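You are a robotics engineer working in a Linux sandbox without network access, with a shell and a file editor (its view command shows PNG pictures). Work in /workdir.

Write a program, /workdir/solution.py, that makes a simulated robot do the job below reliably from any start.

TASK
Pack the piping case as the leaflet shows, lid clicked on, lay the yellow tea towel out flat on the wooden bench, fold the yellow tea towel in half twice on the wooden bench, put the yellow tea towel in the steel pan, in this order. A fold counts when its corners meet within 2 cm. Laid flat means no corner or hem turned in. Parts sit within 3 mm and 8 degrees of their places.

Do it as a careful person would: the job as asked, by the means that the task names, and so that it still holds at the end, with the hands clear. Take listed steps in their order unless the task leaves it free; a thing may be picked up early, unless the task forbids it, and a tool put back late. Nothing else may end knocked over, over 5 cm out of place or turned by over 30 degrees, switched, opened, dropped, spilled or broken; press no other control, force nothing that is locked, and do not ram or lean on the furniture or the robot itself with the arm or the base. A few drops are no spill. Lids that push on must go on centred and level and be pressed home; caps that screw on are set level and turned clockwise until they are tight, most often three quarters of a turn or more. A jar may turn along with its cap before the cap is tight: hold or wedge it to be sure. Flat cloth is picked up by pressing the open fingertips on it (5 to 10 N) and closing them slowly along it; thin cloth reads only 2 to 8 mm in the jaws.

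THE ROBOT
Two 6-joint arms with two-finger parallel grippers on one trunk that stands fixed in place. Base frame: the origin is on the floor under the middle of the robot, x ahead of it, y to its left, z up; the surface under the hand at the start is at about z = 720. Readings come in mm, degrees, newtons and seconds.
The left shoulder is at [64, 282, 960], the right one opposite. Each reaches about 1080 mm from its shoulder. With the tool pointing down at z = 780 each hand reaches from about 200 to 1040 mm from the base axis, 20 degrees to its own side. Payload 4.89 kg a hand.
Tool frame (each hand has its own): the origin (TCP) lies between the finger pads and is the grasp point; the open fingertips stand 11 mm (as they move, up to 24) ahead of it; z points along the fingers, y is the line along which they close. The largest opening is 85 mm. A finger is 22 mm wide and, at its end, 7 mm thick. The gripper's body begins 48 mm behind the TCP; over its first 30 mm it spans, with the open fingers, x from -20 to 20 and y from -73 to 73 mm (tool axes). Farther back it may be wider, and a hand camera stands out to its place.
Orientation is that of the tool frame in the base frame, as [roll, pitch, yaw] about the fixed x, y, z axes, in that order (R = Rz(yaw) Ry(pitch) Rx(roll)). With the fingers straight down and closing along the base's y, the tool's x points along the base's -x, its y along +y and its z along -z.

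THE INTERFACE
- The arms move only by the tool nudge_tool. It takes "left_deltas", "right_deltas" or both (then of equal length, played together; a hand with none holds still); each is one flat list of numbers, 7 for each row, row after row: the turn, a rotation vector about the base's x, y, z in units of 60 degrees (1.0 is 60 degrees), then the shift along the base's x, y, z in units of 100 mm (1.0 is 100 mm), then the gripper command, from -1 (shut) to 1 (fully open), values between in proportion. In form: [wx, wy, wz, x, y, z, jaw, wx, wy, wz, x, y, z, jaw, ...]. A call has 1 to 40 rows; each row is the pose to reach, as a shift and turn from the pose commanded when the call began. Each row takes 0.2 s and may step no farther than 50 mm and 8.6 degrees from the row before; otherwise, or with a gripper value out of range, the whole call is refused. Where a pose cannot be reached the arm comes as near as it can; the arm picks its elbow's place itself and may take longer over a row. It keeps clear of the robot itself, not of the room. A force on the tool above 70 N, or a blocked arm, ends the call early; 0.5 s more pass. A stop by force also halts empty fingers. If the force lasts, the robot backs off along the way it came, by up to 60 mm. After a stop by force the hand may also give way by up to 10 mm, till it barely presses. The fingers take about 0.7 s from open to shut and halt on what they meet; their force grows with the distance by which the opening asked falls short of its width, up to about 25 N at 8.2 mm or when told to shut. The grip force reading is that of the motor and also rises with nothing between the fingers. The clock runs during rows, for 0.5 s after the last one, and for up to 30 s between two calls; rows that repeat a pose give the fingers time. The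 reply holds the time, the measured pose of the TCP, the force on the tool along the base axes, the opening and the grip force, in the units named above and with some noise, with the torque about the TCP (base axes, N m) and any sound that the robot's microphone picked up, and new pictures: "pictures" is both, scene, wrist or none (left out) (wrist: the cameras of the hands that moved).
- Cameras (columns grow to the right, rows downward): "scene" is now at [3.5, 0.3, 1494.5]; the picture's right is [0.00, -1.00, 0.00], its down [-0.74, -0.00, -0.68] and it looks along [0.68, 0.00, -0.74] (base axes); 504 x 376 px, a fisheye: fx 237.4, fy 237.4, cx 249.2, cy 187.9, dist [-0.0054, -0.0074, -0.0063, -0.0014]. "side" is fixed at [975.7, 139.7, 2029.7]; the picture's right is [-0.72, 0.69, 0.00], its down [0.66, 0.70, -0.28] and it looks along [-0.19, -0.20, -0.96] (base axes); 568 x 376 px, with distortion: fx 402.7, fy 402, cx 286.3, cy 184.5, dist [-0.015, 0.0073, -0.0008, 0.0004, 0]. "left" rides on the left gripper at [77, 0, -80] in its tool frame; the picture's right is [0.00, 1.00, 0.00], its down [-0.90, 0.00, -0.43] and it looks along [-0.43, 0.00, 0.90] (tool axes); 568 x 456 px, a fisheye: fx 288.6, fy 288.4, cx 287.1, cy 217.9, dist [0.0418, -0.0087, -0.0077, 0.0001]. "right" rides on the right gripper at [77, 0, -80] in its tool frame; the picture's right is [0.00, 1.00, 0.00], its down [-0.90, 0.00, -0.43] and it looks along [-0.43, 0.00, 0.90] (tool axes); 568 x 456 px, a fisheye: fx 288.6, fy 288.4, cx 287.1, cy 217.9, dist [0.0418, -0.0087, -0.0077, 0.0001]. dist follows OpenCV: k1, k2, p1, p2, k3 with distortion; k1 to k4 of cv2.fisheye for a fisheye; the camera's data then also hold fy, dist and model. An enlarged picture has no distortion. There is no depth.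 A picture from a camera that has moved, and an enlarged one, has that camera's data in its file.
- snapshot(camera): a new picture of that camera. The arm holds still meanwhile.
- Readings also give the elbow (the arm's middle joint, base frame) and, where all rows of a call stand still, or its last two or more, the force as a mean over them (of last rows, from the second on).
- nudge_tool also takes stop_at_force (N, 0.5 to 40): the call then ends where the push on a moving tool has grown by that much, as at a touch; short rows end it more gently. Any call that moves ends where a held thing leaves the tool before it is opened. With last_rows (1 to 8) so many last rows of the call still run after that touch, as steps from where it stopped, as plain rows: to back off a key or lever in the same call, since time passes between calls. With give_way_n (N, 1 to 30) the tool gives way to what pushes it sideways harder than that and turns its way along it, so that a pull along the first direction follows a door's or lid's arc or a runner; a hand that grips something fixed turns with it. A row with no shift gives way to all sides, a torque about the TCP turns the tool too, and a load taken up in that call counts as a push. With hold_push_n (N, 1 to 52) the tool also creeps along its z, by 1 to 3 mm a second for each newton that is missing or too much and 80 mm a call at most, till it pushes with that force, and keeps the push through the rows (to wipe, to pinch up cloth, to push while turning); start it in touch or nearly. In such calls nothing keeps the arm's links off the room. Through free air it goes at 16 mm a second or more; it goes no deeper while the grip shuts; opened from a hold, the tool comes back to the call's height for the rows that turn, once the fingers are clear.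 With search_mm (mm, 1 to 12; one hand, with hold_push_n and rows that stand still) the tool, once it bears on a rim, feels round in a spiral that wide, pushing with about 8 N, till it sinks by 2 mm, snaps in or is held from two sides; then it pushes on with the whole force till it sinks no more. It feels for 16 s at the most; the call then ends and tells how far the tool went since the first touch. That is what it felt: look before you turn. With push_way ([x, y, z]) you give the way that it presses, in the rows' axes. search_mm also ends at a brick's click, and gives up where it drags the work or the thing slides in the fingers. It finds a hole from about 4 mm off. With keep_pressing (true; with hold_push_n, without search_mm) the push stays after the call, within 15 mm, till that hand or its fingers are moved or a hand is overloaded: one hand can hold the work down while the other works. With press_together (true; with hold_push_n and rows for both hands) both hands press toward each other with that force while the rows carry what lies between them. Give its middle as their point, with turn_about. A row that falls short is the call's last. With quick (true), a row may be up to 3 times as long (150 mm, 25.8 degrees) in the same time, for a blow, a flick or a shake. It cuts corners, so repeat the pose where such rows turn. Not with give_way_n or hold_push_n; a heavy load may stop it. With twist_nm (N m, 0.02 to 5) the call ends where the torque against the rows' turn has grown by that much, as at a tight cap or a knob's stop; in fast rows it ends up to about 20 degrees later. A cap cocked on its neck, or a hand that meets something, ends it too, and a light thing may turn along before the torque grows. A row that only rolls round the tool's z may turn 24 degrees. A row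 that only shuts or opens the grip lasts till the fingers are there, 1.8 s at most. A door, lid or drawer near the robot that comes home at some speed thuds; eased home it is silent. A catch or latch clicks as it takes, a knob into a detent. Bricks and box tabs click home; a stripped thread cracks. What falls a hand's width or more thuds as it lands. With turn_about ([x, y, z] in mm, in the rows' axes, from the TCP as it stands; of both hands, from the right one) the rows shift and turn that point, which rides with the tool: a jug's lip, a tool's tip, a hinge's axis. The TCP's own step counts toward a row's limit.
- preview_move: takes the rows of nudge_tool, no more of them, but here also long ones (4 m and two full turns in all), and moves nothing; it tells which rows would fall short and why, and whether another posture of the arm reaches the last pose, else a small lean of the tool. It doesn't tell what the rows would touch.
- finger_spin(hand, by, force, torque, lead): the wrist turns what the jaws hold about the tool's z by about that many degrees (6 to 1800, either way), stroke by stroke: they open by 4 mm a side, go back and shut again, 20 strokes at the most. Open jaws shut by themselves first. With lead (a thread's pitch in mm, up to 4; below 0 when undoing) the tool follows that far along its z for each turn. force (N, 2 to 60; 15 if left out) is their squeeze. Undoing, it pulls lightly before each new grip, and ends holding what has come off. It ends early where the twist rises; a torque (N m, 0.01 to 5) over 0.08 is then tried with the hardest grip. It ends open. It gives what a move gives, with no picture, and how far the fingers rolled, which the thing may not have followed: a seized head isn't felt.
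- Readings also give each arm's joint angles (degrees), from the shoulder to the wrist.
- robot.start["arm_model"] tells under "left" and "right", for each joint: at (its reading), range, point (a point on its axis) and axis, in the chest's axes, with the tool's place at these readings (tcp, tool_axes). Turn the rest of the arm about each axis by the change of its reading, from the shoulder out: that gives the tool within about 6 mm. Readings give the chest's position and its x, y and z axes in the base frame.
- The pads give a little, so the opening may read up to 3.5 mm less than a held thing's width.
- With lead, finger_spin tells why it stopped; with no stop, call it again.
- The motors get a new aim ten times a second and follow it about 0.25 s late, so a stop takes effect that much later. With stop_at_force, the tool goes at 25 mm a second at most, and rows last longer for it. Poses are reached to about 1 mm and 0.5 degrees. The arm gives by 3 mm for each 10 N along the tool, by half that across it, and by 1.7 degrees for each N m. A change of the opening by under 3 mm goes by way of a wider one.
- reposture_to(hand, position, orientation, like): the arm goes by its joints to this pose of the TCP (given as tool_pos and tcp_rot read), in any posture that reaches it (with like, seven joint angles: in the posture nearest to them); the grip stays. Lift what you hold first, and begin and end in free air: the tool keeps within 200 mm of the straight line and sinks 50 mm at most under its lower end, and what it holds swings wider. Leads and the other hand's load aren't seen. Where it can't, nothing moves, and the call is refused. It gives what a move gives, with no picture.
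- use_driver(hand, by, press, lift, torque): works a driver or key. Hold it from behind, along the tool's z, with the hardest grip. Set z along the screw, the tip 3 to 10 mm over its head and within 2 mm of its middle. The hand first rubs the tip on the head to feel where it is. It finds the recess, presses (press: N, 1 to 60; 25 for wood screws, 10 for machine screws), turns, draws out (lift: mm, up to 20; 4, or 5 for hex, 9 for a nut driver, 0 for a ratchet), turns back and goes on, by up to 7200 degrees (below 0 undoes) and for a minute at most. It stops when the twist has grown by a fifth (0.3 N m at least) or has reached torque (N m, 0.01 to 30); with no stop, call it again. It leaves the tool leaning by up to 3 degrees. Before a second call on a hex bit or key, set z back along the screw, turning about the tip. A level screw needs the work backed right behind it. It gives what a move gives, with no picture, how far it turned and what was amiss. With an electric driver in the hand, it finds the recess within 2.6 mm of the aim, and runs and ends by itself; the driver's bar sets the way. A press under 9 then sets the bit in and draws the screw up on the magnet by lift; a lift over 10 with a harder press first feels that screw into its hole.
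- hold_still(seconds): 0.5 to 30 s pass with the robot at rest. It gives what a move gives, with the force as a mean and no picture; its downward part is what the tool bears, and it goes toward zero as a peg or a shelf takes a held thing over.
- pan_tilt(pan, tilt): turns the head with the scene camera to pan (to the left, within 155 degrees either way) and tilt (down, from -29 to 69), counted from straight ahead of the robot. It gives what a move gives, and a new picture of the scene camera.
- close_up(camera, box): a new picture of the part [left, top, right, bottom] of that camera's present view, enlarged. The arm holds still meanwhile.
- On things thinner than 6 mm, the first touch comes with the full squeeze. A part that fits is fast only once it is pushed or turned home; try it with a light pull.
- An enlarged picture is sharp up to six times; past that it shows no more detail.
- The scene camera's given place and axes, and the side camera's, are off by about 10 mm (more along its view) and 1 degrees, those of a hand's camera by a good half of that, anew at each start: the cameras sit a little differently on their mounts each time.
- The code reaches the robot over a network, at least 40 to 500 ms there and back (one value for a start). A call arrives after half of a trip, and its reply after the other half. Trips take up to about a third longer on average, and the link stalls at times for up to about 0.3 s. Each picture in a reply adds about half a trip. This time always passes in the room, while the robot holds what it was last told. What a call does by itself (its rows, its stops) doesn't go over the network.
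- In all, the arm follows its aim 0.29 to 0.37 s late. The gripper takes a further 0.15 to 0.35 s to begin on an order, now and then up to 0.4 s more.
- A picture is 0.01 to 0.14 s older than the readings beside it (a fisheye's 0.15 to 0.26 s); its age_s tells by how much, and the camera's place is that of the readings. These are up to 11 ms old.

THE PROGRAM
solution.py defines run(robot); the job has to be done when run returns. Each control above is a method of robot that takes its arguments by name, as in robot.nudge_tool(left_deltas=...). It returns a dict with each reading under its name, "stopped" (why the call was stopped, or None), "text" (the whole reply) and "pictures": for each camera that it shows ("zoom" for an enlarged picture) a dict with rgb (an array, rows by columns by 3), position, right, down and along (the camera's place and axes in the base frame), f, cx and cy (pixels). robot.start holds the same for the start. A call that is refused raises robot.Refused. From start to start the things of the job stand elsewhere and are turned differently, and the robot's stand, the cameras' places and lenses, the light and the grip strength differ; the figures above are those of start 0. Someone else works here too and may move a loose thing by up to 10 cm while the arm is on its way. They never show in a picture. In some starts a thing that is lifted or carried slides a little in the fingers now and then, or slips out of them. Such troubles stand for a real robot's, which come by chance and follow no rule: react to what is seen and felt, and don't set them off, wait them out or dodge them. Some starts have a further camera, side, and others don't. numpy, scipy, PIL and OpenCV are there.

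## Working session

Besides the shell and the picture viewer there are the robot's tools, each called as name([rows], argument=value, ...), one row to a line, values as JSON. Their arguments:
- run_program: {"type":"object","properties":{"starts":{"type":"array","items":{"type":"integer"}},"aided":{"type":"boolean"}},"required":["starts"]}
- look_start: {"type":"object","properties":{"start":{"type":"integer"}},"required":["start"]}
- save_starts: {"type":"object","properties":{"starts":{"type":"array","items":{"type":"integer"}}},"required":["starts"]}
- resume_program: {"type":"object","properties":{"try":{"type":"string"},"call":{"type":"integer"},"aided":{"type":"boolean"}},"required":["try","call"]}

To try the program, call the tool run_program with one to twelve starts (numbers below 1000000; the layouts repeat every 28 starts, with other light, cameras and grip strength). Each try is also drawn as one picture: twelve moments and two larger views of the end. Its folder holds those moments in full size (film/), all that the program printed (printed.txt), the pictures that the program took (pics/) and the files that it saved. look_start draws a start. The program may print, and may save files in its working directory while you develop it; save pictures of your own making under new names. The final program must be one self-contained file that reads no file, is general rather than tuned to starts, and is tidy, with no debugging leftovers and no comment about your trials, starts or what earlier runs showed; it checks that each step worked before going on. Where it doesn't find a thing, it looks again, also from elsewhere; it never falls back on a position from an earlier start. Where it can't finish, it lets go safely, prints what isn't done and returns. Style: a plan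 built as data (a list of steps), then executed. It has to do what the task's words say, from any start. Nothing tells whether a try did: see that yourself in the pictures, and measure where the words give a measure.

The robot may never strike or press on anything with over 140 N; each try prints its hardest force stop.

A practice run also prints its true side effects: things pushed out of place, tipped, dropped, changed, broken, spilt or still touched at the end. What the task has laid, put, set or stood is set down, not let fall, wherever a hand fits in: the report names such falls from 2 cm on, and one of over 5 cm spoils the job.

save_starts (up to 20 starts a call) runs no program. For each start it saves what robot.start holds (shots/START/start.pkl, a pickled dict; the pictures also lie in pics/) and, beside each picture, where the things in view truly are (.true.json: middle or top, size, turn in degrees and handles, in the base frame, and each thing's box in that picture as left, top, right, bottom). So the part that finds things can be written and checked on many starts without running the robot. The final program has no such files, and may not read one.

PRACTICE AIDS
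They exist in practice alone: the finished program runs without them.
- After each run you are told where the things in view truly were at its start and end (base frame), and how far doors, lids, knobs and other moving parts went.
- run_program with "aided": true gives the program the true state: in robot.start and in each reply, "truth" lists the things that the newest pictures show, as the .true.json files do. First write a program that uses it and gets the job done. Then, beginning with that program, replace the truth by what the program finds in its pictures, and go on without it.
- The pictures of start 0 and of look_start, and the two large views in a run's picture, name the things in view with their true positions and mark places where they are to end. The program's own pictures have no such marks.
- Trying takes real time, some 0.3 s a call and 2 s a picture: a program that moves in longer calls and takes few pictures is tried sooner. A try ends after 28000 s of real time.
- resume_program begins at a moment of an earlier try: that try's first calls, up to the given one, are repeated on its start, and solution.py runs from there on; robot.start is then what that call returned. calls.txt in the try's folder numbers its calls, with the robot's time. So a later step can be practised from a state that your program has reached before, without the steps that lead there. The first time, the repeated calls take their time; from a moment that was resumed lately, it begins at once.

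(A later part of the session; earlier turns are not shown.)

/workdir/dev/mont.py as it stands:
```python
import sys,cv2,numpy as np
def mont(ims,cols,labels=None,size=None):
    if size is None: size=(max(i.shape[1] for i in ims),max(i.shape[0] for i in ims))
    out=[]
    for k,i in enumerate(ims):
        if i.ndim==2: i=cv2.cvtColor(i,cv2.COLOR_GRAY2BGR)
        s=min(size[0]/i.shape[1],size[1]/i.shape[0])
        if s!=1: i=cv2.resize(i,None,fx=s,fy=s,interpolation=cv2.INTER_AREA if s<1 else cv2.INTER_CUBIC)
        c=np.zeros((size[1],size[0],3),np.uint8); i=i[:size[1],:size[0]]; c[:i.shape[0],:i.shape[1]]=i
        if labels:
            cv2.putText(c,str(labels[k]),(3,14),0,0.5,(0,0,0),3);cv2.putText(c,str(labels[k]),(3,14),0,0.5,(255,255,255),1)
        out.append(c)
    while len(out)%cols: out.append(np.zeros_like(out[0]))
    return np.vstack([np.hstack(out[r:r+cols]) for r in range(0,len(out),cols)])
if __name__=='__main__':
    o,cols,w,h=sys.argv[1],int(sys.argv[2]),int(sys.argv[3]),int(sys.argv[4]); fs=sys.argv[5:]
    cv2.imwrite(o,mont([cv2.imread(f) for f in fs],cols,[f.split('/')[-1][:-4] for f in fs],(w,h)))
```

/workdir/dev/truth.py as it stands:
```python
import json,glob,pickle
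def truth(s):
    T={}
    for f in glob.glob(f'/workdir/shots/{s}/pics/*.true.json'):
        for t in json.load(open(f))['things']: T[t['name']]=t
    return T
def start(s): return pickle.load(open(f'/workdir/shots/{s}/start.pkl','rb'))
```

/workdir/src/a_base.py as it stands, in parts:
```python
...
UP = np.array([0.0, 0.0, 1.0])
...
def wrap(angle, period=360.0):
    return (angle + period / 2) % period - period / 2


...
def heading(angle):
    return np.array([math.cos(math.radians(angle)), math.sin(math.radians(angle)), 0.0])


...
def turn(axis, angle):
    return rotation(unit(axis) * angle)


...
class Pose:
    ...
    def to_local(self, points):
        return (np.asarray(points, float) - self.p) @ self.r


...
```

```bash
cd /workdir && cat exp/rec.py exp/c2.py dev/lib.py dev/build.py; cat exp/f0.py
```

```text
# ======== development only: logs every call, keeps readings beside pictures
import json as _json
_LOG=[]
def log(*a):
    if not _LOG: _LOG.append(open('log.txt','a'))
    print(*a,file=_LOG[0],flush=True)
def _js(o): return o.tolist() if hasattr(o,'tolist') else str(o)
class Rec:
    def __init__(s,robot):
        s._r=robot; s.start=robot.start; s.Refused=robot.Refused; s.truth={}; s.n=0; s.tag=''; s.last=robot.start; s.t0=time.time()
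        s._take(robot.start); s.f=open('shots.jsonl','a')
    def _take(s,r):
        tr=r.get('truth')
        if tr:
            for t in (tr['things'] if isinstance(tr,dict) else tr): s.truth[t['name']]=t
        if 'left_tool_pos' in r: s.last=r
    def __getattr__(s,name):
        def call(**kw):
            t=time.time(); r=getattr(s._r,name)(**kw); s._take(r)
            if name!='preview_move': s.n+=1
            hands=[h for h in HANDS if h+'_deltas' in kw]
            odd=[f'{k}:{str(v)[:90]}' for k,v in r.items() if not k.startswith(('left_','right_','left joints','right joints','chest','head','stopped')) and k not in('text','pictures','time','truth')]
            log(f"#{s.n} t{r.get('time',0):.0f} r{time.time()-s.t0:.0f} {name[:5]}",kw.get('camera',''),*[f"{h[0]}{len(kw[h+'_deltas'])//7} {r[h+'_tool_pos']} F{r.get(h+'_mean force',r[h+'_ft_force'])} w{r[h+'_gripper_width']} g{r[h+'_finger_force']}" for h in hands],(r.get('stopped') or '')[:60],*odd)
            for cam,p in (r.get('pictures') or {}).items():
                print(_json.dumps(dict(n=s.n,cam=cam,camera=kw.get('camera',cam),tag=s.tag,pic={k:v for k,v in p.items() if k!='rgb'},reading={k:v for k,v in s.last.items() if k.startswith(('left_','right_'))},truth=s.truth),default=_js),file=s.f,flush=True)
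            return r
        return call
def report(robot,scene):
    T=robot.truth; o=[]
    for c in COLOURS:
        t=T.get(c+' piping tip')
        if t and c in scene.things: o.append(f"{c[:3]} {np.round(np.array(t['centre'])-scene.things[c].middle).astype(int)}"+(f" tilt{t['tilt']}" if t['tilt'] else ''))
        else: o.append(c+' ?')
    log('TIPS',*o)
    for n,k in (('piping case','case'),('case lid','lid'),('towel pan','pan'),('black pastry board','board')):
        if n in T and k in scene.things: t=T[n]; b=scene.things[k]; log('  ',k,np.round(b.pose.p[:2]-t.get('centre',t.get('top'))[:2],1),round(wrap(b.yaw-t['yaw'],180),1),t.get('foot_top_z'))
def run(robot):
    import traceback
    robot=Rec(robot); rig=Rig(robot); scene=Scene(rig); packer=Packer(rig,scene); closer=Closer(rig,scene)
    try:
        robot.tag='survey'; scene.survey(); report(robot,scene); log('mounts',{h:np.round(rig.mounts[h],2) for h in HANDS})
        for c in COLOURS:
            robot.tag=c
            try: packer.pack_tip(c)
            except Failed as e: log('FAILED',repr(e))
        report(robot,scene)
        robot.tag='lid'; closer.close(); report(robot,scene)
    except Exception: log(traceback.format_exc())
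import sys,glob,json,pickle,os
sys.path.insert(0,'/workdir/dev')
from truth import truth,start
from mont import mont
for f in sorted(glob.glob('/workdir/src/*.py')): exec(compile(open(f).read(),f,'exec'))
def bgr(i): return np.ascontiguousarray(i[...,::-1])
def show(ims,cols,labels=None,size=None,out='/workdir/view/a.png'): cv2.imwrite(out,mont([bgr(i) if i.ndim==3 else i for i in ims],cols,labels,size))
def loadpic(png):
    d=json.load(open(png[:-3]+'json')); d['rgb']=bgr(cv2.imread(png)); return d
class Still:
    """fake robot that only returns the start pictures"""
    def __init__(s,n): s.start=start(n)
    def snapshot(s,camera): return {'pictures':{camera:s.start['pictures'][camera]}}
def shots(run):
    out=[json.loads(l) for l in open(f'/workdir/runs/{run}/shots.jsonl')]
    pngs=[p for p in sorted(glob.glob(f'/workdir/runs/{run}/pics/*.png'),key=lambda p:int(os.path.basename(p).split('_')[0])) if not os.path.basename(p).startswith('000')]
    pngs=pngs[len(pngs)-len(out):] if len(pngs)>len(out) else pngs
    for d,p in zip(out,pngs):
        assert p.endswith(d['cam']+'.png'),(p,d['cam']); d['png']=p
    return [d for d in out if 'png' in d]
class Fake:
    def __init__(s,n): s.start=start(n%28)
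def mkrig(run): return Rig(Fake(int(run.split('start')[1])))
def mkview(rig,d):
    rig.reading=d['reading']; p=dict(d['pic']); p['rgb']=bgr(cv2.imread(d['png'])); return rig.view_of(d['camera'],p)
import sys,glob
fs=sys.argv[1:]
src=sorted(glob.glob('/workdir/src/*.py'))
if fs and fs[0]=='-b': src=src[:2]; fs=fs[1:]
txt='\n\n'.join(open(f).read().rstrip('\n')+'\n' for f in src+['/workdir/exp/'+f+'.py' for f in fs])
open('/workdir/solution.py','w').write(txt); compile(txt,'solution.py','exec'); print(len(txt.splitlines()),'lines')
class G(R0):
    def setup(g):
        B=np.array(g.truth['wooden bench']['top']) if 'wooden bench' in g.truth else np.array([821,-140,720]); g.x0=B[0]-347; g.yc=B[1]+20
    def park(g,*Hs): g.move({H:[(Pose(np.array([g.x0+60,g.yc+(380 if H=='left' else -380),1000.]),pointing_down(0)),None)] for H in Hs})
    def look(g,x=230,z=1090.):
        g.park('left'); g.move({'right':[(Pose(np.array([g.x0+x,g.yc,z]),pointing_down(0,-12)),85)]},pictures='wrist',settle=1); g.tw(); g.park('right')
    def pinchn(g,T,w=50,f=7,n=8,z=720):
        P={H:g.tipat(H,at_height(p,z+18),yaw,w) for H,(p,yaw) in T.items()}
        g.move({H:[(P[H].shifted([0,0,90]),w),(P[H],w)] for H in T})
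        g.move({H:[(P[H].shifted([0,0,-22]),w)] for H in T},speed=4,stop_at_force=4)
        r=g.move({H:[(None,w,2),(None,0,n),(None,0,2)] for H in T},hold_push_n=f,push_way=[0,0,-1])
        return {H:g.pose(H) for H in T}
    def release(g,Hs,w=40,by=(0,0,80)):
        g.move({H:[(None,w,3),(None,w,1),(g.pose(H).shifted(by),w)] for H in Hs},speed=20)
    def gaps(g,tag):
        C=g.corners(); log('GAPS',tag,{f'{i}{j}':round(dist(C[i],C[j])) for i in range(4) for j in range(i)})
    def pinch1(g,H,p,yaw,w=50,f=7,z=720,inward=np.zeros(3),n=8):
        for k in range(4):
            P=g.tipat(H,at_height(p+inward*4*k,z+16),yaw,w+4*k); ww=w+4*k
            g.move({H:[(P.shifted([0,0,70 if k==0 else 20]),ww),(P,ww,2)]})
            g.move({H:[(P.shifted([0,0,-22]),ww)]},speed=4,stop_at_force=4)
            r=g.move({H:[(None,ww,2),(None,0,n),(None,0,2)]},hold_push_n=f,push_way=[0,0,-1])
            if r[H+'_gripper_width']>0.8: return g.pose(H)
            g.move({H:[(g.pose(H).shifted([0,0,25]),0)]})
        raise Failed('pinch')

    def nip(g,H,P,w=50,f=7,n=7,up=70):
        """P: pose with the open fingertips at the cloth"""
        g.move({H:[(P.shifted([0,0,up]),w),(P.shifted([0,0,14]),w,2)]})
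        g.move({H:[(P.shifted([0,0,-8]),w)]},speed=4,stop_at_force=4)
        r=g.move({H:[(None,w,2),(None,8,n)]},hold_push_n=f,push_way=[0,0,-1])
        r=g.move({H:[(None,0,1)]},hold_push_n=f,push_way=[0,0,-1])
        for k in range(3):
            if r[H+'_finger_force']>17: break
            g.move({H:[(g.pose(H).shifted([0,0,1.5]),3.5)]}); r=g.move({H:[(g.pose(H).shifted([0,0,.3]),0)]},settle=0)
        return g.pose(H)
def tip(p,yaw,lean,w): return Pose(np.array(p,float),pointing_down(yaw,lean)).advanced(-finger_reach(w)).shifted([0,0,11*abs(math.sin(math.radians(lean)))])
```

```bash
cd /workdir && cat exp/e0lib.py exp/f1.py exp/f6.py exp/f8.py exp/e5.py exp/f9.py
```

```text
_LOG=[]
def log(*a):
    if not _LOG: _LOG.append(open('log.txt','a'))
    print(*a,file=_LOG[0],flush=True)

class R0:
    def __init__(s, robot):
        s.robot=robot; s.last=robot.start; s.jaw={h:(85. if robot.start[h+'_gripper_width']>8 else 0.) for h in HANDS}
        for h in HANDS:
            if s.jaw[h]: s.jaw[h]=robot.start[h+'_gripper_width']
        s.arm={h:Arm(h,robot.start) for h in HANDS}; s.t0=time.time(); s.truth={}; s.take(robot.start)
    def take(s,r):
        if 'left_tool_pos' in r: s.last=r
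        tr=r.get('truth')
        if tr:
            for t in (tr['things'] if isinstance(tr,dict) else tr): s.truth[t['name']]=t
        return r
    def pose(s,h):
        return Pose(np.array(s.last[h+'_tool_pos']),Rotation.from_euler('xyz',s.last[h+'_tcp_rot'],degrees=True).as_matrix())
    def move(s,paths,speed=45,spin=8,settle=0,pictures='none',**kw):
        # paths: hand -> list of (Pose, jaw or None[, minrows])
        cur={h:s.pose(h) for h in paths}; st=dict(cur); rows={h:[] for h in paths}
        for k in range(len(next(iter(paths.values())))):
            n=1
            for h in paths:
                w=paths[h][k]; P=w[0] or cur[h]
                n=max(n,math.ceil(dist(P.p,cur[h].p)/speed),math.ceil(np.linalg.norm(turn_between(cur[h].r,P.r))/spin),w[2] if len(w)>2 else 1)
            for h in paths:
                w=paths[h][k]; P=w[0] or cur[h]; j0=s.jaw[h]; j1=j0 if w[1] is None else w[1]
                for i in range(1,n+1): rows[h].append((cur[h].toward(P,i/n),j0+(j1-j0)*i/n))
                cur[h]=P; s.jaw[h]=j1
        for h in paths: rows[h]+=[rows[h][-1]]*settle
        N=len(next(iter(rows.values())))
        for a in range(0,N,40):
            args={}
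            for h in paths:
                o=[]
                for P,j in rows[h][a:a+40]: o+=list(turn_between(st[h].r,P.r)/60)+list((P.p-st[h].p)/100)+[min(1,j/42.5-1)]
                args[h+'_deltas']=[float(x) for x in o]; st[h]=rows[h][min(a+40,N)-1][0]
            t=time.time(); ts=s.last['time']
            r=s.take(s.robot.nudge_tool(pictures=pictures if a+40>=N else 'none',**args,**kw))
            log(f"[{r['time']:.1f} +{r['time']-ts:.1f} real {time.time()-t:.1f}]",*[f"{h[0]} {r[h+'_tool_pos']} F{r.get(h+'_mean force',r[h+'_ft_force'])} w{r[h+'_gripper_width']} g{r[h+'_finger_force']}" for h in paths],(r['stopped'] or '')[:70],
                  [k+':'+str(v) for k,v in r.items() if not k.startswith(('left_','right_','left joints','right joints','chest','head','stopped')) and k not in('text','pictures','time','stopped','truth')])
            if r['stopped']: break
            if 'out of reach' in r['text']: raise Failed('reach')
        return r
    def zoom(s,cam,box):
        r=s.take(s.robot.close_up(camera=cam,box=box)); s.tw(); return r
    def tw(s):
        t=s.truth.get('yellow tea towel')
        if t: log('   towel',t['own_corners'],t['lies_open'],t['top_z'])
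    def corners(s): return np.array(s.truth['yellow tea towel']['own_corners'])
    def mid(s): return np.array(s.truth['yellow tea towel']['centre'])
    def pinch(s,H,p,yaw,w=36,f=6):
        D=pointing_down(yaw)
        s.move({H:[(Pose(at_height(p,860),D),w),(Pose(at_height(p,720+finger_reach(w)+12),D),w)]},pictures='none')
        s.move({H:[(Pose(at_height(p,720+finger_reach(w)-6),D),w)]},speed=3,stop_at_force=4)
        s.move({H:[(None,w,2),(None,0,6),(None,0,2)]},hold_push_n=f,pictures='none')
        s.move({H:[(s.pose(H).shifted([0,0,40]),0)]},speed=15,pictures='wrist')
    def top(s,H,c,z=1030):
        s.move({H:[(Pose(at_height([c[0]-50,c[1]],z),pointing_down(0,-10)),85)]},pictures='wrist',settle=1); s.tw()

    def tool(s,H,p,yaw,leans=(0,10,20,30,40,50,60,70,80)):
        out=np.array(p)-s.arm[H].base; sg=1 if out@heading(yaw)>0 else -1
        for l in leans:
            P=Pose(np.array(p,float),pointing_down(yaw,l*sg))
            if s.arm[H].fits([P]).all(): return P
        raise Failed(f'no reach {H} {p} {yaw}')
    def tipat(s,H,p,yaw,w=0):
        out=np.array(p)-s.arm[H].base; sg=1 if out@heading(yaw)>0 else -1
        for l in range(0,81,10):
            P=Pose(np.array(p,float),pointing_down(yaw,l*sg)).advanced(-finger_reach(w))
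            if s.arm[H].fits([P,P.shifted([0,0,30])]).all(): return P
        raise Failed(f'no reach {H} {p} {yaw}')
    def pinch2(s,H,p,yaw,w=50,f=7,n=8,z=720):
        P=s.tipat(H,at_height(p,z+14),yaw,w); P=P.shifted([0,0,11*abs(P.r[2,0])])
        s.move({H:[(s.tool(H,P.p+[0,0,70],yaw),w),(P,w)]})
        s.move({H:[(P.shifted([0,0,-20]),w)]},speed=4,stop_at_force=4)
        s.move({H:[(None,w,1),(None,0,n),(None,0,2)]},hold_push_n=f,push_way=[0,0,-1])
        r=s.move({H:[(s.pose(H).shifted([0,0,30]),0)]},speed=15,settle=2)
        return r[H+'_gripper_width']
    def clear_tips(s):
        B=s.truth['black pastry board']['centre'] if 'black pastry board' in s.truth else None
        L=np.array(s.truth['case lid']['centre']); Bn=np.array(s.truth['wooden bench']['top'])
        tips={n:np.array(t['centre']) for n,t in s.truth.items() if 'piping tip' in n}
        spots=[Bn+[dx,560,0] for dx in (-290,-240,-190,-140,-90,-40,10,60)]
        spots=[q for q in spots if all(dist(q[:2],t[:2])>40 for t in tips.values())]
        for n,t in tips.items():
            if t[1]-Bn[1]<240 and spots:
                q=spots.pop(0); yaw=0
                P=s.tool('left',at_height(t,t[2]+6 if t[2]>735 else 746),yaw); Q=Pose(at_height(q,P.p[2]-(8 if t[2]>745 else 0)+1),P.r)
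                s.move({'left':[(s.tool('left',P.p+[0,0,130],0),55),(P.shifted([0,0,50]),55),(P,55,4),(None,55,2),(None,0,1),(None,0,4),(P.shifted([0,0,50]),0),(s.tool('left',P.p+[0,0,130],0),0),(Q.shifted([0,0,130]),0),(Q,0,6),(None,0,2),(None,45,4),(Q.shifted([0,0,130]),45)]})
def run(robot):
    g=G(robot); g.setup(); x0,yc=g.x0,g.yc
    g.park('left','right'); C=g.corners(); g.tw()
    a,b=sorted(np.argsort(C[:,0])[:2],key=lambda i:-C[i,1]); e=unit((C[a]-C[b])*[1,1,0]); f=np.cross(e,UP)
    P={'left':g.pinch1('left',C[a]+unit(f-e)*38,bearing(f-e),inward=unit(f-e))}; P['right']=g.pinch1('right',C[b]+unit(f+e)*38,bearing(f+e),inward=unit(f+e))
    h=dist(P['left'].p,P['right'].p)/2-5
    def both(path,h,**kw): return g.move({H:[(Pose(np.array([x0+x,yc+s*h,z]),pointing_down(-45*s,l)).advanced(-24),0) for x,z,l in path] for H,s in(('left',1),('right',-1))},**kw)
    both([(80,780,0),(200,1000,10),(400,1130,45)],h,speed=35)
    g.move({H:[(g.pose(H).shifted([0,25*s,0]),0)] for H,s in(('left',1),('right',-1))},speed=3,stop_at_force=1.5,pictures='scene'); g.tw()
    h=(g.pose('left').advanced(24).p[1]-g.pose('right').advanced(24).p[1])/2-1; log('half',h)
    both([(455,1120,55)],h,speed=20,settle=6); g.tw(); both([(440,1075,50),(330,970,30),(130,795,0),(60,745,0),(45,727,0)],h,speed=35,pictures='scene'); g.tw()
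    g.release(HANDS,44); g.look(); g.gaps('flat')
    # fold 1 by middle lift
    C=g.corners(); o=np.argsort(C[:,0]); n=sorted(o[:2],key=lambda i:-C[i,1]); r=sorted(o[2:],key=lambda i:-C[i,1])
    M={'left':(C[n[0]]+C[r[0]])/2,'right':(C[n[1]]+C[r[1]])/2}; e=unit((M['left']-M['right'])*[1,1,0]); f=np.cross(e,UP)
    P={'left':g.pinch1('left',M['left']-e*22,bearing(-e))}; P['right']=g.pinch1('right',M['right']+e*22,bearing(e)); g.move({H:[(None,0)] for H in HANDS},pictures='both'); g.tw()
    def path(pts,**kw): return g.move({H:[(Pose(P[H].p+f*x+UP*z-e*s*1,turn(e,-l)@P[H].r),0) for x,z,l in pts] for H,s in(('left',1),('right',-1))},**kw)
    path([(0,100,0),(-40,225,0),(-150,225,0)],speed=30,settle=3,pictures='scene'); g.tw()
    path([(-140,200,0),(-100,150,0),(0,45,0),(50,12,0),(70,6,0)],speed=25,pictures='scene'); g.tw()
    g.release(HANDS,40,f*20+UP*80); g.look(170,1030.); g.gaps('fold1')
    # fold 2 by middle lift, one hand
    C=g.corners(); L=C[np.argsort(-C[:,1])]; ml,mr=L[:2].mean(0),L[2:].mean(0); e=unit((ml-mr)*[1,1,0]); f=np.cross(e,UP); m=(ml+mr)/2+f*98
    P=g.pinch1('right',m,bearing(f),w=60,f=9,z=724)
    def path(pts,**kw): return g.move({'right':[(P.shifted(e*x+UP*z),0) for x,z in pts]},**kw)
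    path([(0,80),(-20,180),(-60,185)],speed=25,settle=3,pictures='both'); g.tw()
    path([(-50,150),(-10,100),(60,35),(100,12),(115,8)],speed=25,pictures='scene'); g.tw()
    g.release(['right'],40,e*15+UP*80); g.look(170,1000.); g.gaps('fold2')
def run(robot):
    g=G(robot); g.setup(); g.take(robot.snapshot(camera='scene'))
    C=g.corners(); L=C[np.argsort(-C[:,1])]; ml,mr=L[:2].mean(0),L[2:].mean(0); e=unit((ml-mr)*[1,1,0]); f=np.cross(e,UP); m=at_height((ml+mr)/2,722)
    y=bearing(f); x0=473
    P={'right':g.nip('right',tip(m+f*178,y,-10,50),50)}
    g.move({'left':[(tip(m+f*0+e*150+UP*150,y,20,44),44),(tip(m+f*10+UP*80,y,20,44),44)]})
    P['left']=g.nip('left',tip(m+f*22,y,20,44),44)
    F=Pose(m+f*100,turn(UP,y)); I={H:F.inverse().carrying(P[H]) for H in HANDS}
    def path(pts,**kw): return g.move({H:[(Pose(np.array([x,yy,722.+z]),turn(UP,a)).carrying(I[H]),0) for x,yy,z,a in pts] for H in HANDS},**kw)
    c=F.p
    path([(c[0],c[1],60,y),(c[0],c[1],160,y),(c[0]-60,c[1],165,-30),(c[0]-130,c[1],165,-60),(x0-40,c[1],160,-90)],speed=20,spin=6)
    path([(x0-40,c[1],18,-90)],speed=20,settle=2,pictures='both'); g.tw()
    path([(x0+80,c[1],14,-90)],speed=15,pictures='wrist'); g.tw()
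    path([(x0+175,c[1],12,-90)],speed=15,pictures='wrist'); g.tw()
    g.move({H:[(None,36,1),(g.pose(H).shifted([15,0,80]),36)] for H in HANDS},speed=20)
    g.move({H:[(g.pose(H).shifted([0,120*s,80]),40)] for H,s in (('left',1),('right',-1))})
    g.park('left'); g.move({'right':[(Pose(np.array([x0+60,c[1],980]),pointing_down(0,-12)),85)]},pictures='wrist',settle=1); g.tw(); g.gaps('fold2')
    S=at_height(g.corners().mean(0),727); b=heading(-45); H='right'
    g.move({H:[(tip(S+b*47+UP*100,45,0,60),60)]})
    Q=g.nip(H,tip(S+b*47,45,0,60),60,f=8,n=8)
    g.move({H:[(None,0)]},pictures='wrist'); g.tw()
    g.move({H:[(Q.shifted(b*x+UP*z),0) for x,z in [(0,30),(40,110),(80,180),(90,245)]]},speed=20,settle=2,pictures='both'); g.tw()
    pan=np.array([787,-484,724.]); a=heading(14); l=heading(104); R=pointing_down(-31); d=unit(200*a+150*l); E=pan+a*100+l*75-47*unit(a+l)
    def pp(x,z): return Pose(E+d*x+UP*(z+24),R)
    g.move({H:[(pp(-205,245),0),(pp(-205,195),0)]},speed=20,settle=3,pictures='both'); g.tw()
    g.move({H:[(pp(x,z),0) for x,z in [(-185,170),(-140,135),(-60,60),(-20,25),(-5,12)]]},speed=18,pictures='both'); g.tw()
    g.move({H:[(None,40,1),(g.pose(H).shifted(d*5+UP*80),40)]},speed=20)
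    g.move({H:[(Pose(pan+[-70,0,260],pointing_down(14,-12)),85)]},settle=1,pictures='wrist'); g.tw(); g.gaps('pan')
def run(robot):
    g=G(robot); g.setup(); H='right'; g.take(robot.snapshot(camera='right')); S=g.corners().mean(0); g.tw()
    n=np.array([0,-1.,0]); t=np.array([1.,0,0]); W=64
    A=at_height(S+t*30+n*(W-9),724)          # inner fingertip
    def K(w,dz=0):
        lean=min(math.degrees(math.atan(4.5/(w+7))),12); r=turn(np.cross(UP,n),-lean)@pointing_down(0); y=r[:,1]*np.sign(r[:,1]@n)
        return Pose(A+UP*dz-y*w/2-r[:,2]*finger_reach(w),r)
    g.move({H:[(K(W,70),W),(K(W,14),W,2)]})
    g.move({H:[(K(W,-8),W)]},speed=3,stop_at_force=3,pictures='wrist'); d=g.pose(H).p[2]-K(W).p[2]; log('dz',d)
    # the push holder keeps the height; rows give only the sideways part
    def Kf(w): q=K(w); return Pose(at_height(q.p,g0),q.r)
    g0=g.pose(H).p[2]
    g.move({H:[(Kf(W),W,2)]+[(Kf(w),w) for w in np.linspace(W,36,6)[1:]]},hold_push_n=6,push_way=[0,0,-1],pictures='wrist'); g.tw()
    g0=g.pose(H).p[2]
    g.move({H:[(Kf(w),w) for w in np.linspace(36,12,5)[1:]]},hold_push_n=6,push_way=[0,0,-1])
    r=g.move({H:[(None,0,1)]},pictures='wrist'); g.tw()
    Q=g.pose(H); r=g.move({H:[(Q.shifted([0,0,35]),0)]},speed=10,pictures='wrist'); g.tw()
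    b=unit(150*t+200*n); Q=Pose(Q.p,pointing_down(0))
    g.move({H:[(Q.shifted(b*x+UP*z),0) for x,z in [(40,110),(80,180),(90,255)]]},speed=20,settle=2,pictures='both'); g.tw()
    pan=np.array([787,-484,724.]); a=heading(14); l=heading(104); R=pointing_down(104); d=-unit(200*a+150*l); E=pan-a*100-l*75+a*35+l*30
    def pp(x,z): return Pose(E+d*x+UP*(z+24),R)
    g.move({H:[(pp(-205,260),0),(pp(-205,205),0)]},speed=20,settle=3,pictures='both'); g.tw()
    g.move({H:[(pp(x,z),0) for x,z in [(-185,170),(-140,135),(-60,60),(-20,25),(0,12)]]},speed=18,pictures='both'); g.tw()
    g.move({H:[(None,40,1),(g.pose(H).shifted(d*5+UP*80),40)]},speed=20)
    g.move({H:[(Pose(pan+[-70,0,260],pointing_down(14,-12)),85)]},settle=1,pictures='wrist'); g.tw(); g.gaps('pan')
def run(robot):
    g=R0(robot); D=pointing_down(0)
    B=np.array(g.truth['wooden bench']['top']); x0=B[0]-337; yc=B[1]+35
    var=int(round(robot.start['left_tool_pos'][0]*10))%4; log('VAR',var)
    T=lambda H,p,yaw=0:(g.tipat(H,p,yaw),None)
    def look(H='right',x=170):
        g.move({H:[(Pose(np.array([x0+x,yc,1090.]),pointing_down(0,-10)),85)]},pictures='wrist'); g.tw()
    def park(H): g.move({H:[(Pose(np.array([x0+80,yc+(380 if H=='left' else -380),1000.]),D),None)]})
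    def grab(H,k,off,yaw,w=46):
        for t in range(3):
            C=g.corners()
            if g.pinch2(H,C[k]+off(C)*(1+.3*t),yaw,w=w+8*t)>0.8: return
            g.move({H:[(g.pose(H).shifted([0,0,100]),60)]},pictures='wrist'); g.tw()
        raise Failed('pinch')
    def stretch():
        g.move({'left':[(g.pose('left').shifted([0,90,0]),0)],'right':[(g.pose('right').shifted([0,-90,0]),0)]},speed=5,stop_at_force=2.5)
        h=(g.pose('left').p[1]-g.pose('right').p[1])/2-2; log('half',h); return h
    def both(path,h,**kw): g.move({H:[T(H,[x0+x,yc+s*h,z]) for x,z in path] for H,s in(('left',1),('right',-1))},speed=40,**kw)
    def release():
        g.move({H:[(None,36,2),(g.pose(H).shifted([0,0,80]),36)] for H in HANDS})
    g.move({'left':[(Pose(np.array([x0+200,yc+250,1050.]),D),85)],'right':[(Pose(np.array([x0+80,yc-380,1050.]),D),85)]},pictures='wrist')
    g.clear_tips(); park('left'); look()
    C=g.corners(); m=g.mid(); k=int(np.argmax(np.linalg.norm((C-m)[:,:2],axis=1)-(C[:,2]-720))); n=unit((m-C[k])*[1,1,0])
    grab('right',k,lambda C:n*28,wrap(bearing(n),180))
    g.move({'right':[T('right',[x0+200,yc,1000]),T('right',[x0+170,yc+140,1235]),T('right',[x0+170,yc+120,1200]),T('right',[x0+170,yc-150,950]),T('right',[x0+170,yc-330,870])]},speed=40)
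    look('left',130); c=(k+2)%4
    grab('left',c,lambda C:np.array([0,-28,0.]),0)
    both([(200,900),(330,1020)],190); h=stretch()
    both([(350,1000),(330,950),(130,820),(40,810)],h)
    g.move({'left':[T('left',[x0+40,yc+h-100,790]),(None,50,3),(Pose(np.array([x0+40,yc+h-80,900.]),D),50)],'right':[T('right',[x0+40,yc-h-60,810]),(None,0,3),(None,0)]})
    look('left',130); b={0:3,3:0,1:2,2:1}[k]
    grab('left',b,lambda C:np.array([-28,0,0.]),0)
    both([(150,900),(120,1160)],95); h=stretch()
    both([(-50,1160),(-50,950),(20,830),(220,790),(400,770),(420,740)],h); release(); park('left'); look()
    for rep in range(2):
        C=g.corners(); near=sorted(np.argsort(C[:,0])[:2],key=lambda i:-C[i,1]); e=unit((C[near[0]]-C[near[1]])*[1,1,0]); f=np.cross(e,UP); yaw=bearing(f)
        park('right')
        grab('left',near[0],lambda C:-e*30+f*9,yaw); grab('right',near[1],lambda C:e*30+f*9,yaw)
        if rep==1: break
        both([(150,950),(300,1150)],110); h=stretch()
        both([(440,1150),(430,1115),(300,960),(120,800),(50,760),(30,730)],h); release(); park('left'); look()
    log('FLAT, corners pinched')
    far=sorted(np.argsort(C[:,0])[2:],key=lambda i:-C[i,1])
    S={'left':g.pose('left').advanced(24).p,'right':g.pose('right').advanced(24).p}
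    E={'left':C[far[0]]-e*24-f*9,'right':C[far[1]]+e*24-f*9}
    lean=(0,-30,0,-30)[var]; over=(0,0,12,12)[var]
    pth={}
    for H in HANDS:
        pth[H]=[]
        for a in np.linspace(0,1,13)[1:]:
            s=(1-math.cos(a*math.pi))/2
            p=S[H]+(E[H]+f*over-S[H])*s; p[2]=735+140*math.sin(a*math.pi)+15*(1-a)
            pth[H].append((Pose(p,pointing_down(yaw,lean*s)).advanced(-24),None))
    g.move(pth,speed=40,pictures='both'); g.tw(); release(); park('left'); look(x=230)
    log(time.time()-g.t0)
def run(robot):
    g=G(robot); g.setup(); x0,yc=473,-120
    g.park('left','right'); g.take(robot.snapshot(camera='scene'))
    for kind in 'abd':
        log('=====',kind)
        C=g.corners(); o=np.argsort(C[:,0]); a,b=sorted(o[:2],key=lambda i:-C[i,1]); e=unit((C[a]-C[b])*[1,1,0]); f=np.cross(e,UP); P={}
        for H,c,s in(('left',C[a],1),('right',C[b],-1)):
            inn=-e*s; c=at_height(c,721)
            for k in range(3):
                w=44+4*k
                if kind=='a': p=c+inn*(6+w/2)+f*(13+2*k); yaw=bearing(f)
                if kind=='b': p=c+unit(inn+f)*(10+w/2); yaw=bearing(f)+45*s
                if kind=='d': p=c+unit(inn+f)*(32+3*k); yaw=bearing(f)-45*s
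                P[H]=g.nip(H,tip(p,yaw,0,w),w,up=70 if k==0 else 20)
                if g.last[H+'_gripper_width']>0.8: break
                g.move({H:[(g.pose(H).shifted([0,0,25]),0)]})
        h=dist(P['left'].p,P['right'].p)/2-4; R={H:turn(UP,-bearing(f))@P[H].r for H in HANDS}
        def both(path,h,**kw): return g.move({H:[(Pose(np.array([x0+x,yc+s*h,720.+z]),turn([0,1,0],-l)@R[H]).advanced(-24),0) for x,z,l in path] for H,s in(('left',1),('right',-1))},**kw)
        both([(70,60,0),(140,280,0),(110,400,0),(-35,415,0)],h,speed=40)
        g.move({H:[(g.pose(H).shifted([0,25*s,0]),0)] for H,s in(('left',1),('right',-1))},speed=3,stop_at_force=1.2,pictures='scene')
        h=(g.pose('left').advanced(24).p[1]-g.pose('right').advanced(24).p[1])/2-2; log('half',h)
        both([(-30,130,0),(100,50,0),(380,22,0),(405,8,0)],h,speed=35,pictures='wrist'); g.tw()
        g.move({H:[(None,30,1),(g.pose(H).shifted([10,0,70]),30)] for H in HANDS},speed=20); g.look(); g.gaps('flat')
```

```bash
cd /workdir && python dev/mont.py view/a.png 3 568 420 runs/022_start13/pics/081_scene.png runs/022_start13/pics/082_left.png runs/022_start13/pics/082_right.png; ls runs; ls runs/022_start13 runs/022_start13/film; nproc; free -g
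```

```text
003_start0
004_start0
005_start0
005_start10
005_start14
006_start0
007_start0
008_start11
008_start13
008_start17
008_start19
008_start25
008_start6
009_start13
010_start0
010_start1
010_start11
010_start18
010_start2
010_start21
010_start22
010_start26
010_start4
010_start7
010_start8
010_start9
011_start0
011_start22
011_start8
012_start33
012_start36
012_start38
012_start41
012_start46
012_start49
013_start13
014_start13
015_start13
016_start13
017_start13
018_start13
019_start13
020_start13
021_start13
022_start13
runs/022_start13:
calls.txt
film
film.png
log.txt
pics
printed.txt
solution.py

runs/022_start13/film:
00_118s.png
01_124s.png
02_125s.png
03_134s.png
04_145s.png
05_154s.png
06_154s.png
07_162s.png
08_172s.png
09_181s.png
10_189s.png
11_198s.png
2
               total        used        free      shared  buff/cache   available
Mem:               3           0           3           0           0           3
Swap:              0           0           0
```

View /workdir/view/a.png

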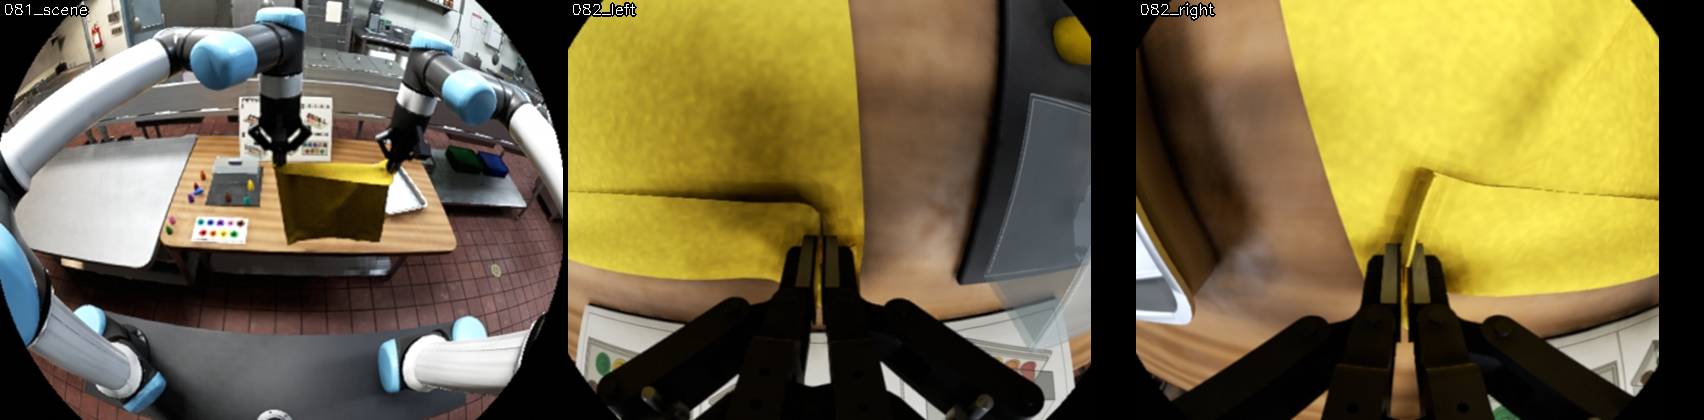

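```bash
cd /workdir
cat dev/room.py | head -50; cat dev/truth.py; for s in 6 11 17 19 25; do echo == $s; grep towel runs/008_start$s/log.txt | tail -4 | cut -c1-150; done
```

```text
import sys; sys.path.insert(0,'dev')
from truth import *; from mont import *
exec(open('src/a_base.py').read());exec(open('src/b_kin.py').read())
def rect(c,size,yaw):
    a,b=heading(yaw)[:2],heading(yaw+90)[:2]
    return np.array([np.array(c[:2])+a*size[0]/2*i+b*size[1]/2*j for i,j in((1,1),(-1,1),(-1,-1),(1,-1))])
S=4;ims=[]
px=lambda P:np.stack([(1100-np.array(P)[...,1])/S,(1350-np.array(P)[...,0])/S],-1)
for s in range(28):
    T=truth(s); B=T['wooden bench']; yaw=B['yaw']-90; f=heading(yaw); l=heading(yaw+90); c=np.array(B['top'])
    m=np.zeros((340,580),np.uint8); im=np.zeros((340,580,3),np.uint8)
    def poly(P,v,col): cv2.fillPoly(m,[np.int32(px(P)*16)],v,shift=4); cv2.fillPoly(im,[np.int32(px(P)*16)],col,shift=4)
    poly(rect(c,B['size'],B['yaw']),1,(90,150,200))
    t=T.get('black pastry board',{'centre':c-33*f+335*l,'yaw':yaw-90}); poly(rect(t['centre'],[220,240],t['yaw']),0,(50,50,50))
    t=T['piping case']; poly(rect(t['centre'],t['size'],t['yaw']),0,(255,255,255))
    t=T.get('towel pan')
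    if t: poly(rect(t['top'],[275,215],t['yaw']+90),0,(200,200,200))
    poly(rect(c+207*f+70*l,[193,480],yaw),0,(180,220,220))
    d=cv2.distanceTransform(m,cv2.DIST_L2,5)*S
    out=[]
    for name,(a,b) in (('wide',(300,400)),('deep',(400,300))):
        best=None
        for dy in range(-25,26,5):
            k=np.zeros((141,141),np.uint8); P=rect([0,0],[a+16,b+16],yaw+dy); cv2.fillPoly(k,[np.int32((70-P[:,::-1]/S)*16)],1,shift=4)
            ok=cv2.erode(m,k,borderValue=0); ys,xs=np.nonzero(ok)
            if not len(ys): continue
            C=np.stack([1350-ys*S,1100-xs*S],1); Q=rect([0,0],[a-20,b-50],yaw+dy)
            r=np.maximum(np.linalg.norm(C[:,None]+Q[:2]-[60,420],axis=2).max(1),np.linalg.norm(C[:,None]+Q[2:]-[60,-420],axis=2).max(1))
            i=r.argmin()
            if best is None or r[i]<best[0]: best=(int(r[i]),dy,C[i])
        out.append((name,best and best[:2]))
        if best: cv2.polylines(im,[np.int32(px(rect(best[2],[a,b],yaw+best[1])))],True,(0,255,255) if name=='wide' else (0,0,255))
    for y in(420,-420): cv2.circle(im,tuple(np.int32(px([60,y]))),926//S,(0,255,0))
    print(s,out,'' if t else 'nopan'); ims.append(im)
cv2.imwrite('view/a.png',mont(ims,5,list(range(28)),(380,223)))
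import json,glob,pickle
def truth(s):
    T={}
    for f in glob.glob(f'/workdir/shots/{s}/pics/*.true.json'):
        for t in json.load(open(f))['things']: T[t['name']]=t
    return T
def start(s): return pickle.load(open(f'/workdir/shots/{s}/start.pkl','rb'))
== 6
   towel [[322.0, -207.0, 649.0], [423.0, 53.0, 735.0], [516.0, -60.0, 721.0], [451.0, -332.0, 812.0]] 0.34 830.0
   towel [[322.0, -207.0, 649.0], [423.0, 53.0, 735.0], [516.0, -60.0, 721.0], [451.0, -333.0, 812.0]] 0.34 830.0
   towel [[322.0, -207.0, 649.0], [423.0, 53.0, 735.0], [516.0, -60.0, 721.0], [451.0, -333.0, 812.0]] 0.34 830.0
   towel [[322.0, -207.0, 649.0], [423.0, 53.0, 735.0], [516.0, -60.0, 721.0], [451.0, -333.0, 812.0]] 0.34 830.0
== 11
   towel [[519.0, 81.0, 721.0], [888.0, 3.0, 721.0], [872.0, -200.0, 752.0], [508.0, -61.0, 726.0]] 0.7 757.0
   towel [[540.0, 78.0, 723.0], [883.0, 13.0, 721.0], [868.0, -182.0, 735.0], [515.0, -27.0, 726.0]] 0.67 764.0
   towel [[537.0, 82.0, 727.0], [883.0, 13.0, 721.0], [868.0, -182.0, 734.0], [515.0, -27.0, 726.0]] 0.67 762.0
   towel [[537.0, 82.0, 726.0], [883.0, 14.0, 721.0], [868.0, -182.0, 734.0], [515.0, -27.0, 727.0]] 0.67 763.0
== 17
   towel [[827.0, 43.0, 752.0], [546.0, 96.0, 732.0], [766.0, 85.0, 721.0], [828.0, -127.0, 730.0]] 0.33 760.0
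   towel [[813.0, 60.0, 749.0], [573.0, 97.0, 749.0], [757.0, 90.0, 721.0], [827.0, -125.0, 731.0]] 0.34 781.0
   towel [[813.0, 60.0, 749.0], [573.0, 97.0, 748.0], [757.0, 90.0, 721.0], [827.0, -125.0, 731.0]] 0.34 781.0
   towel [[813.0, 60.0, 749.0], [573.0, 97.0, 748.0], [757.0, 90.0, 721.0], [827.0, -125.0, 731.0]] 0.34 781.0
== 19
   towel [[489.0, -131.0, 721.0], [494.0, 72.0, 721.0], [694.0, -91.0, 721.0], [546.0, -328.0, 794.0]] 0.5 825.0
   towel [[470.0, -162.0, 703.0], [469.0, -25.0, 543.0], [604.0, -45.0, 721.0], [546.0, -327.0, 795.0]] 0.34 825.0
   towel [[469.0, -164.0, 703.0], [479.0, -44.0, 525.0], [589.0, -40.0, 721.0], [546.0, -327.0, 795.0]] 0.32 825.0
   towel [[469.0, -164.0, 703.0], [479.0, -44.0, 525.0], [589.0, -40.0, 721.0], [546.0, -327.0, 795.0]] 0.32 825.0
== 25
   towel [[362.0, -106.0, 565.0], [370.0, 157.0, 525.0], [491.0, 152.0, 727.0], [443.0, -130.0, 785.0]] 0.3 819.0
   towel [[361.0, -107.0, 564.0], [373.0, 157.0, 525.0], [489.0, 149.0, 728.0], [441.0, -130.0, 786.0]] 0.29 820.0
   towel [[361.0, -107.0, 564.0], [374.0, 157.0, 525.0], [489.0, 149.0, 728.0], [441.0, -130.0, 786.0]] 0.29 819.0
   towel [[359.0, -124.0, 529.0], [372.0, 141.0, 485.0], [451.0, 153.0, 727.0], [422.0, -140.0, 760.0]] 0.24 790.0
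```

```bash
cd /workdir && cat > /tmp/l.py <<'EOF'
exec(open('dev/lib.py').read())
for s in range(28):
    T=truth(s); B=T['wooden bench']; yaw=wrap(B['yaw'],180)
    yaw=yaw if abs(yaw)<60 else wrap(yaw+90,180)
    c=np.array(B['top']); 
    F=Pose(c-heading(yaw)*347,turn(UP,yaw))
    def uv(n):
        if n not in T: return None
        t=T[n]; p=F.to_local(t.get('centre',t.get('top'))); return int(p[0]),int(p[1]),int(wrap(t.get('yaw',0)-yaw,180))
    lf=[n for n in T if 'leaflet' in n]
    print(s,np.round(F.p[:2]).astype(int),int(yaw),'pan',uv('towel pan'),'case',uv('piping case'),'board',uv('black pastry board'),'leaf',uv(lf[0]) if lf else None,'tw',uv('yellow tea towel'))
print(json.dumps(truth(0)['yellow tea towel'])); print([n for n in truth(0)])
print(start(0)['arm_model']['left']['range'])
EOF
python /tmp/l.py
```

```text
0 [474 -90] 0 pan (194, -312, -80) case (114, 335, -90) board (314, 335, -90) leaf None tw (275, 31, 0)
1 [574 -40] 0 pan (289, -385, -86) case (114, 335, -90) board (311, 340, 89) leaf None tw (215, 5, 0)
2 [ 474 -390] 0 pan (233, -325, -75) case (84, 273, -87) board (314, 335, -90) leaf None tw (298, -11, 0)
3 [524 -40] 0 pan (164, -282, -85) case (100, 430, -86) board (314, 335, -90) leaf None tw (253, -54, 0)
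4 [ 524 -190] 0 pan (285, -326, 73) case (122, 276, -90) board None leaf None tw (203, -25, 0)
5 [524 -40] 0 pan (330, -329, -86) case (113, 390, -85) board (314, 335, -90) leaf None tw (187, 42, 0)
6 [374 -90] 0 pan (328, -353, -68) case (85, 379, 86) board (314, 335, -90) leaf None tw (277, -10, 0)
7 [540 267] -45 pan (651, -87, -28) case (12, -232, 0) board (12, -33, 0) leaf (240, 205, 0) tw (350, -130, 45)
8 [573 -90] 0 pan (267, -270, -89) case (102, 344, -85) board (315, 335, -90) leaf None tw (205, -50, 0)
9 [273 210] 0 pan (221, -337, -61) case (90, 346, 87) board (315, 335, -90) leaf None tw (269, 12, 0)
10 [524 -90] 0 pan (286, -318, 80) case (100, 332, 89) board (314, 335, -90) leaf None tw (187, -23, 0)
11 [ 424 -140] 0 pan (330, -349, -67) case (89, 328, 83) board (314, 335, -90) leaf None tw (312, 32, 0)
12 [524 -40] 0 pan (223, -282, -72) case (87, 427, -74) board None leaf None tw (296, -18, 0)
13 [ 473 -140] 0 pan (314, -344, -76) case (79, 363, -90) board (315, 335, -90) leaf None tw (308, 42, 0)
14 [524 -40] 0 pan (203, -318, -58) case (66, 397, -88) board (314, 335, -90) leaf None tw (211, -5, 0)
15 [474  10] 0 pan (277, -339, 86) case (114, 335, -90) board (314, 335, -90) leaf None tw (271, 53, 0)
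16 [573 -40] 0 pan (301, -354, 65) case (115, 335, -90) board (315, 335, -90) leaf None tw (199, 20, 0)
17 [374 -90] 0 pan (184, -287, -88) case (114, 335, -90) board (314, 335, -90) leaf None tw (280, -13, 0)
18 [524 -90] 0 pan (361, -281, -70) case (115, 335, 87) board (314, 335, -90) leaf None tw (233, -73, 0)
19 [474 -90] 0 pan (207, -380, 73) case (114, 335, -90) board (314, 335, -90) leaf None tw (220, -15, 0)
20 [523 160] 0 pan (281, -369, 68) case (113, 266, 89) board (315, 335, -90) leaf None tw (299, -44, 0)
21 [505 726] -45 pan (662, 14, 22) case (10, -275, 7) board None leaf None tw (337, -174, 45)
22 [ 274 -590] 0 pan (175, -332, -78) case (114, 335, -90) board (314, 335, -90) leaf None tw (275, -40, 0)
23 [573 -90] 0 pan (302, -362, 76) case (90, 337, 88) board (315, 335, -90) leaf None tw (244, -55, 0)
24 [524 -40] 0 pan (236, -354, -70) case (114, 327, -88) board (314, 335, -90) leaf None tw (207, -40, 0)
25 [374 110] 0 pan (239, -339, -65) case (101, 343, -81) board (314, 335, -90) leaf None tw (276, 22, 0)
26 [ 274 -490] 0 pan (201, -328, 87) case (109, 452, -89) board (314, 335, -90) leaf (564, 57, 89) tw (283, -36, 0)
27 [ 274 -390] 0 pan (286, -387, -81) case (114, 335, -90) board (315, 350, -90) leaf (567, 133, -88) tw (225, -15, 0)
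{"name": "yellow tea towel", "centre": [749.0, -59.0, 742.0], "corners": [[664.0, -95.0, 721.0], [782.0, -186.0, 752.0], [873.0, 30.0, 721.0], [689.0, 22.0, 767.0]], "top_z": 788.0, "own_corners": [[742.0, -10.0, 721.0], [664.0, -95.0, 721.0], [774.0, -170.0, 721.0], [873.0, 30.0, 721.0]], "lies_open": 0.29, "box": [51, 185, 155, 288]}
['piping case', 'red piping tip', 'orange piping tip', 'yellow piping tip', 'green piping tip', 'teal piping tip', 'blue piping tip', 'purple piping tip', 'pink piping tip', 'brown piping tip', 'case lid', 'yellow tea towel', 'wooden bench', 'towel pan', 'steel pan', 'black pastry board']
[[-170.0, 170.0], [-95.0, 112.0], [0.0, 0.0], [2.0, 164.0], [-66.0, 273.0], [-170.0, 170.0], [-175.0, 175.0]]
```

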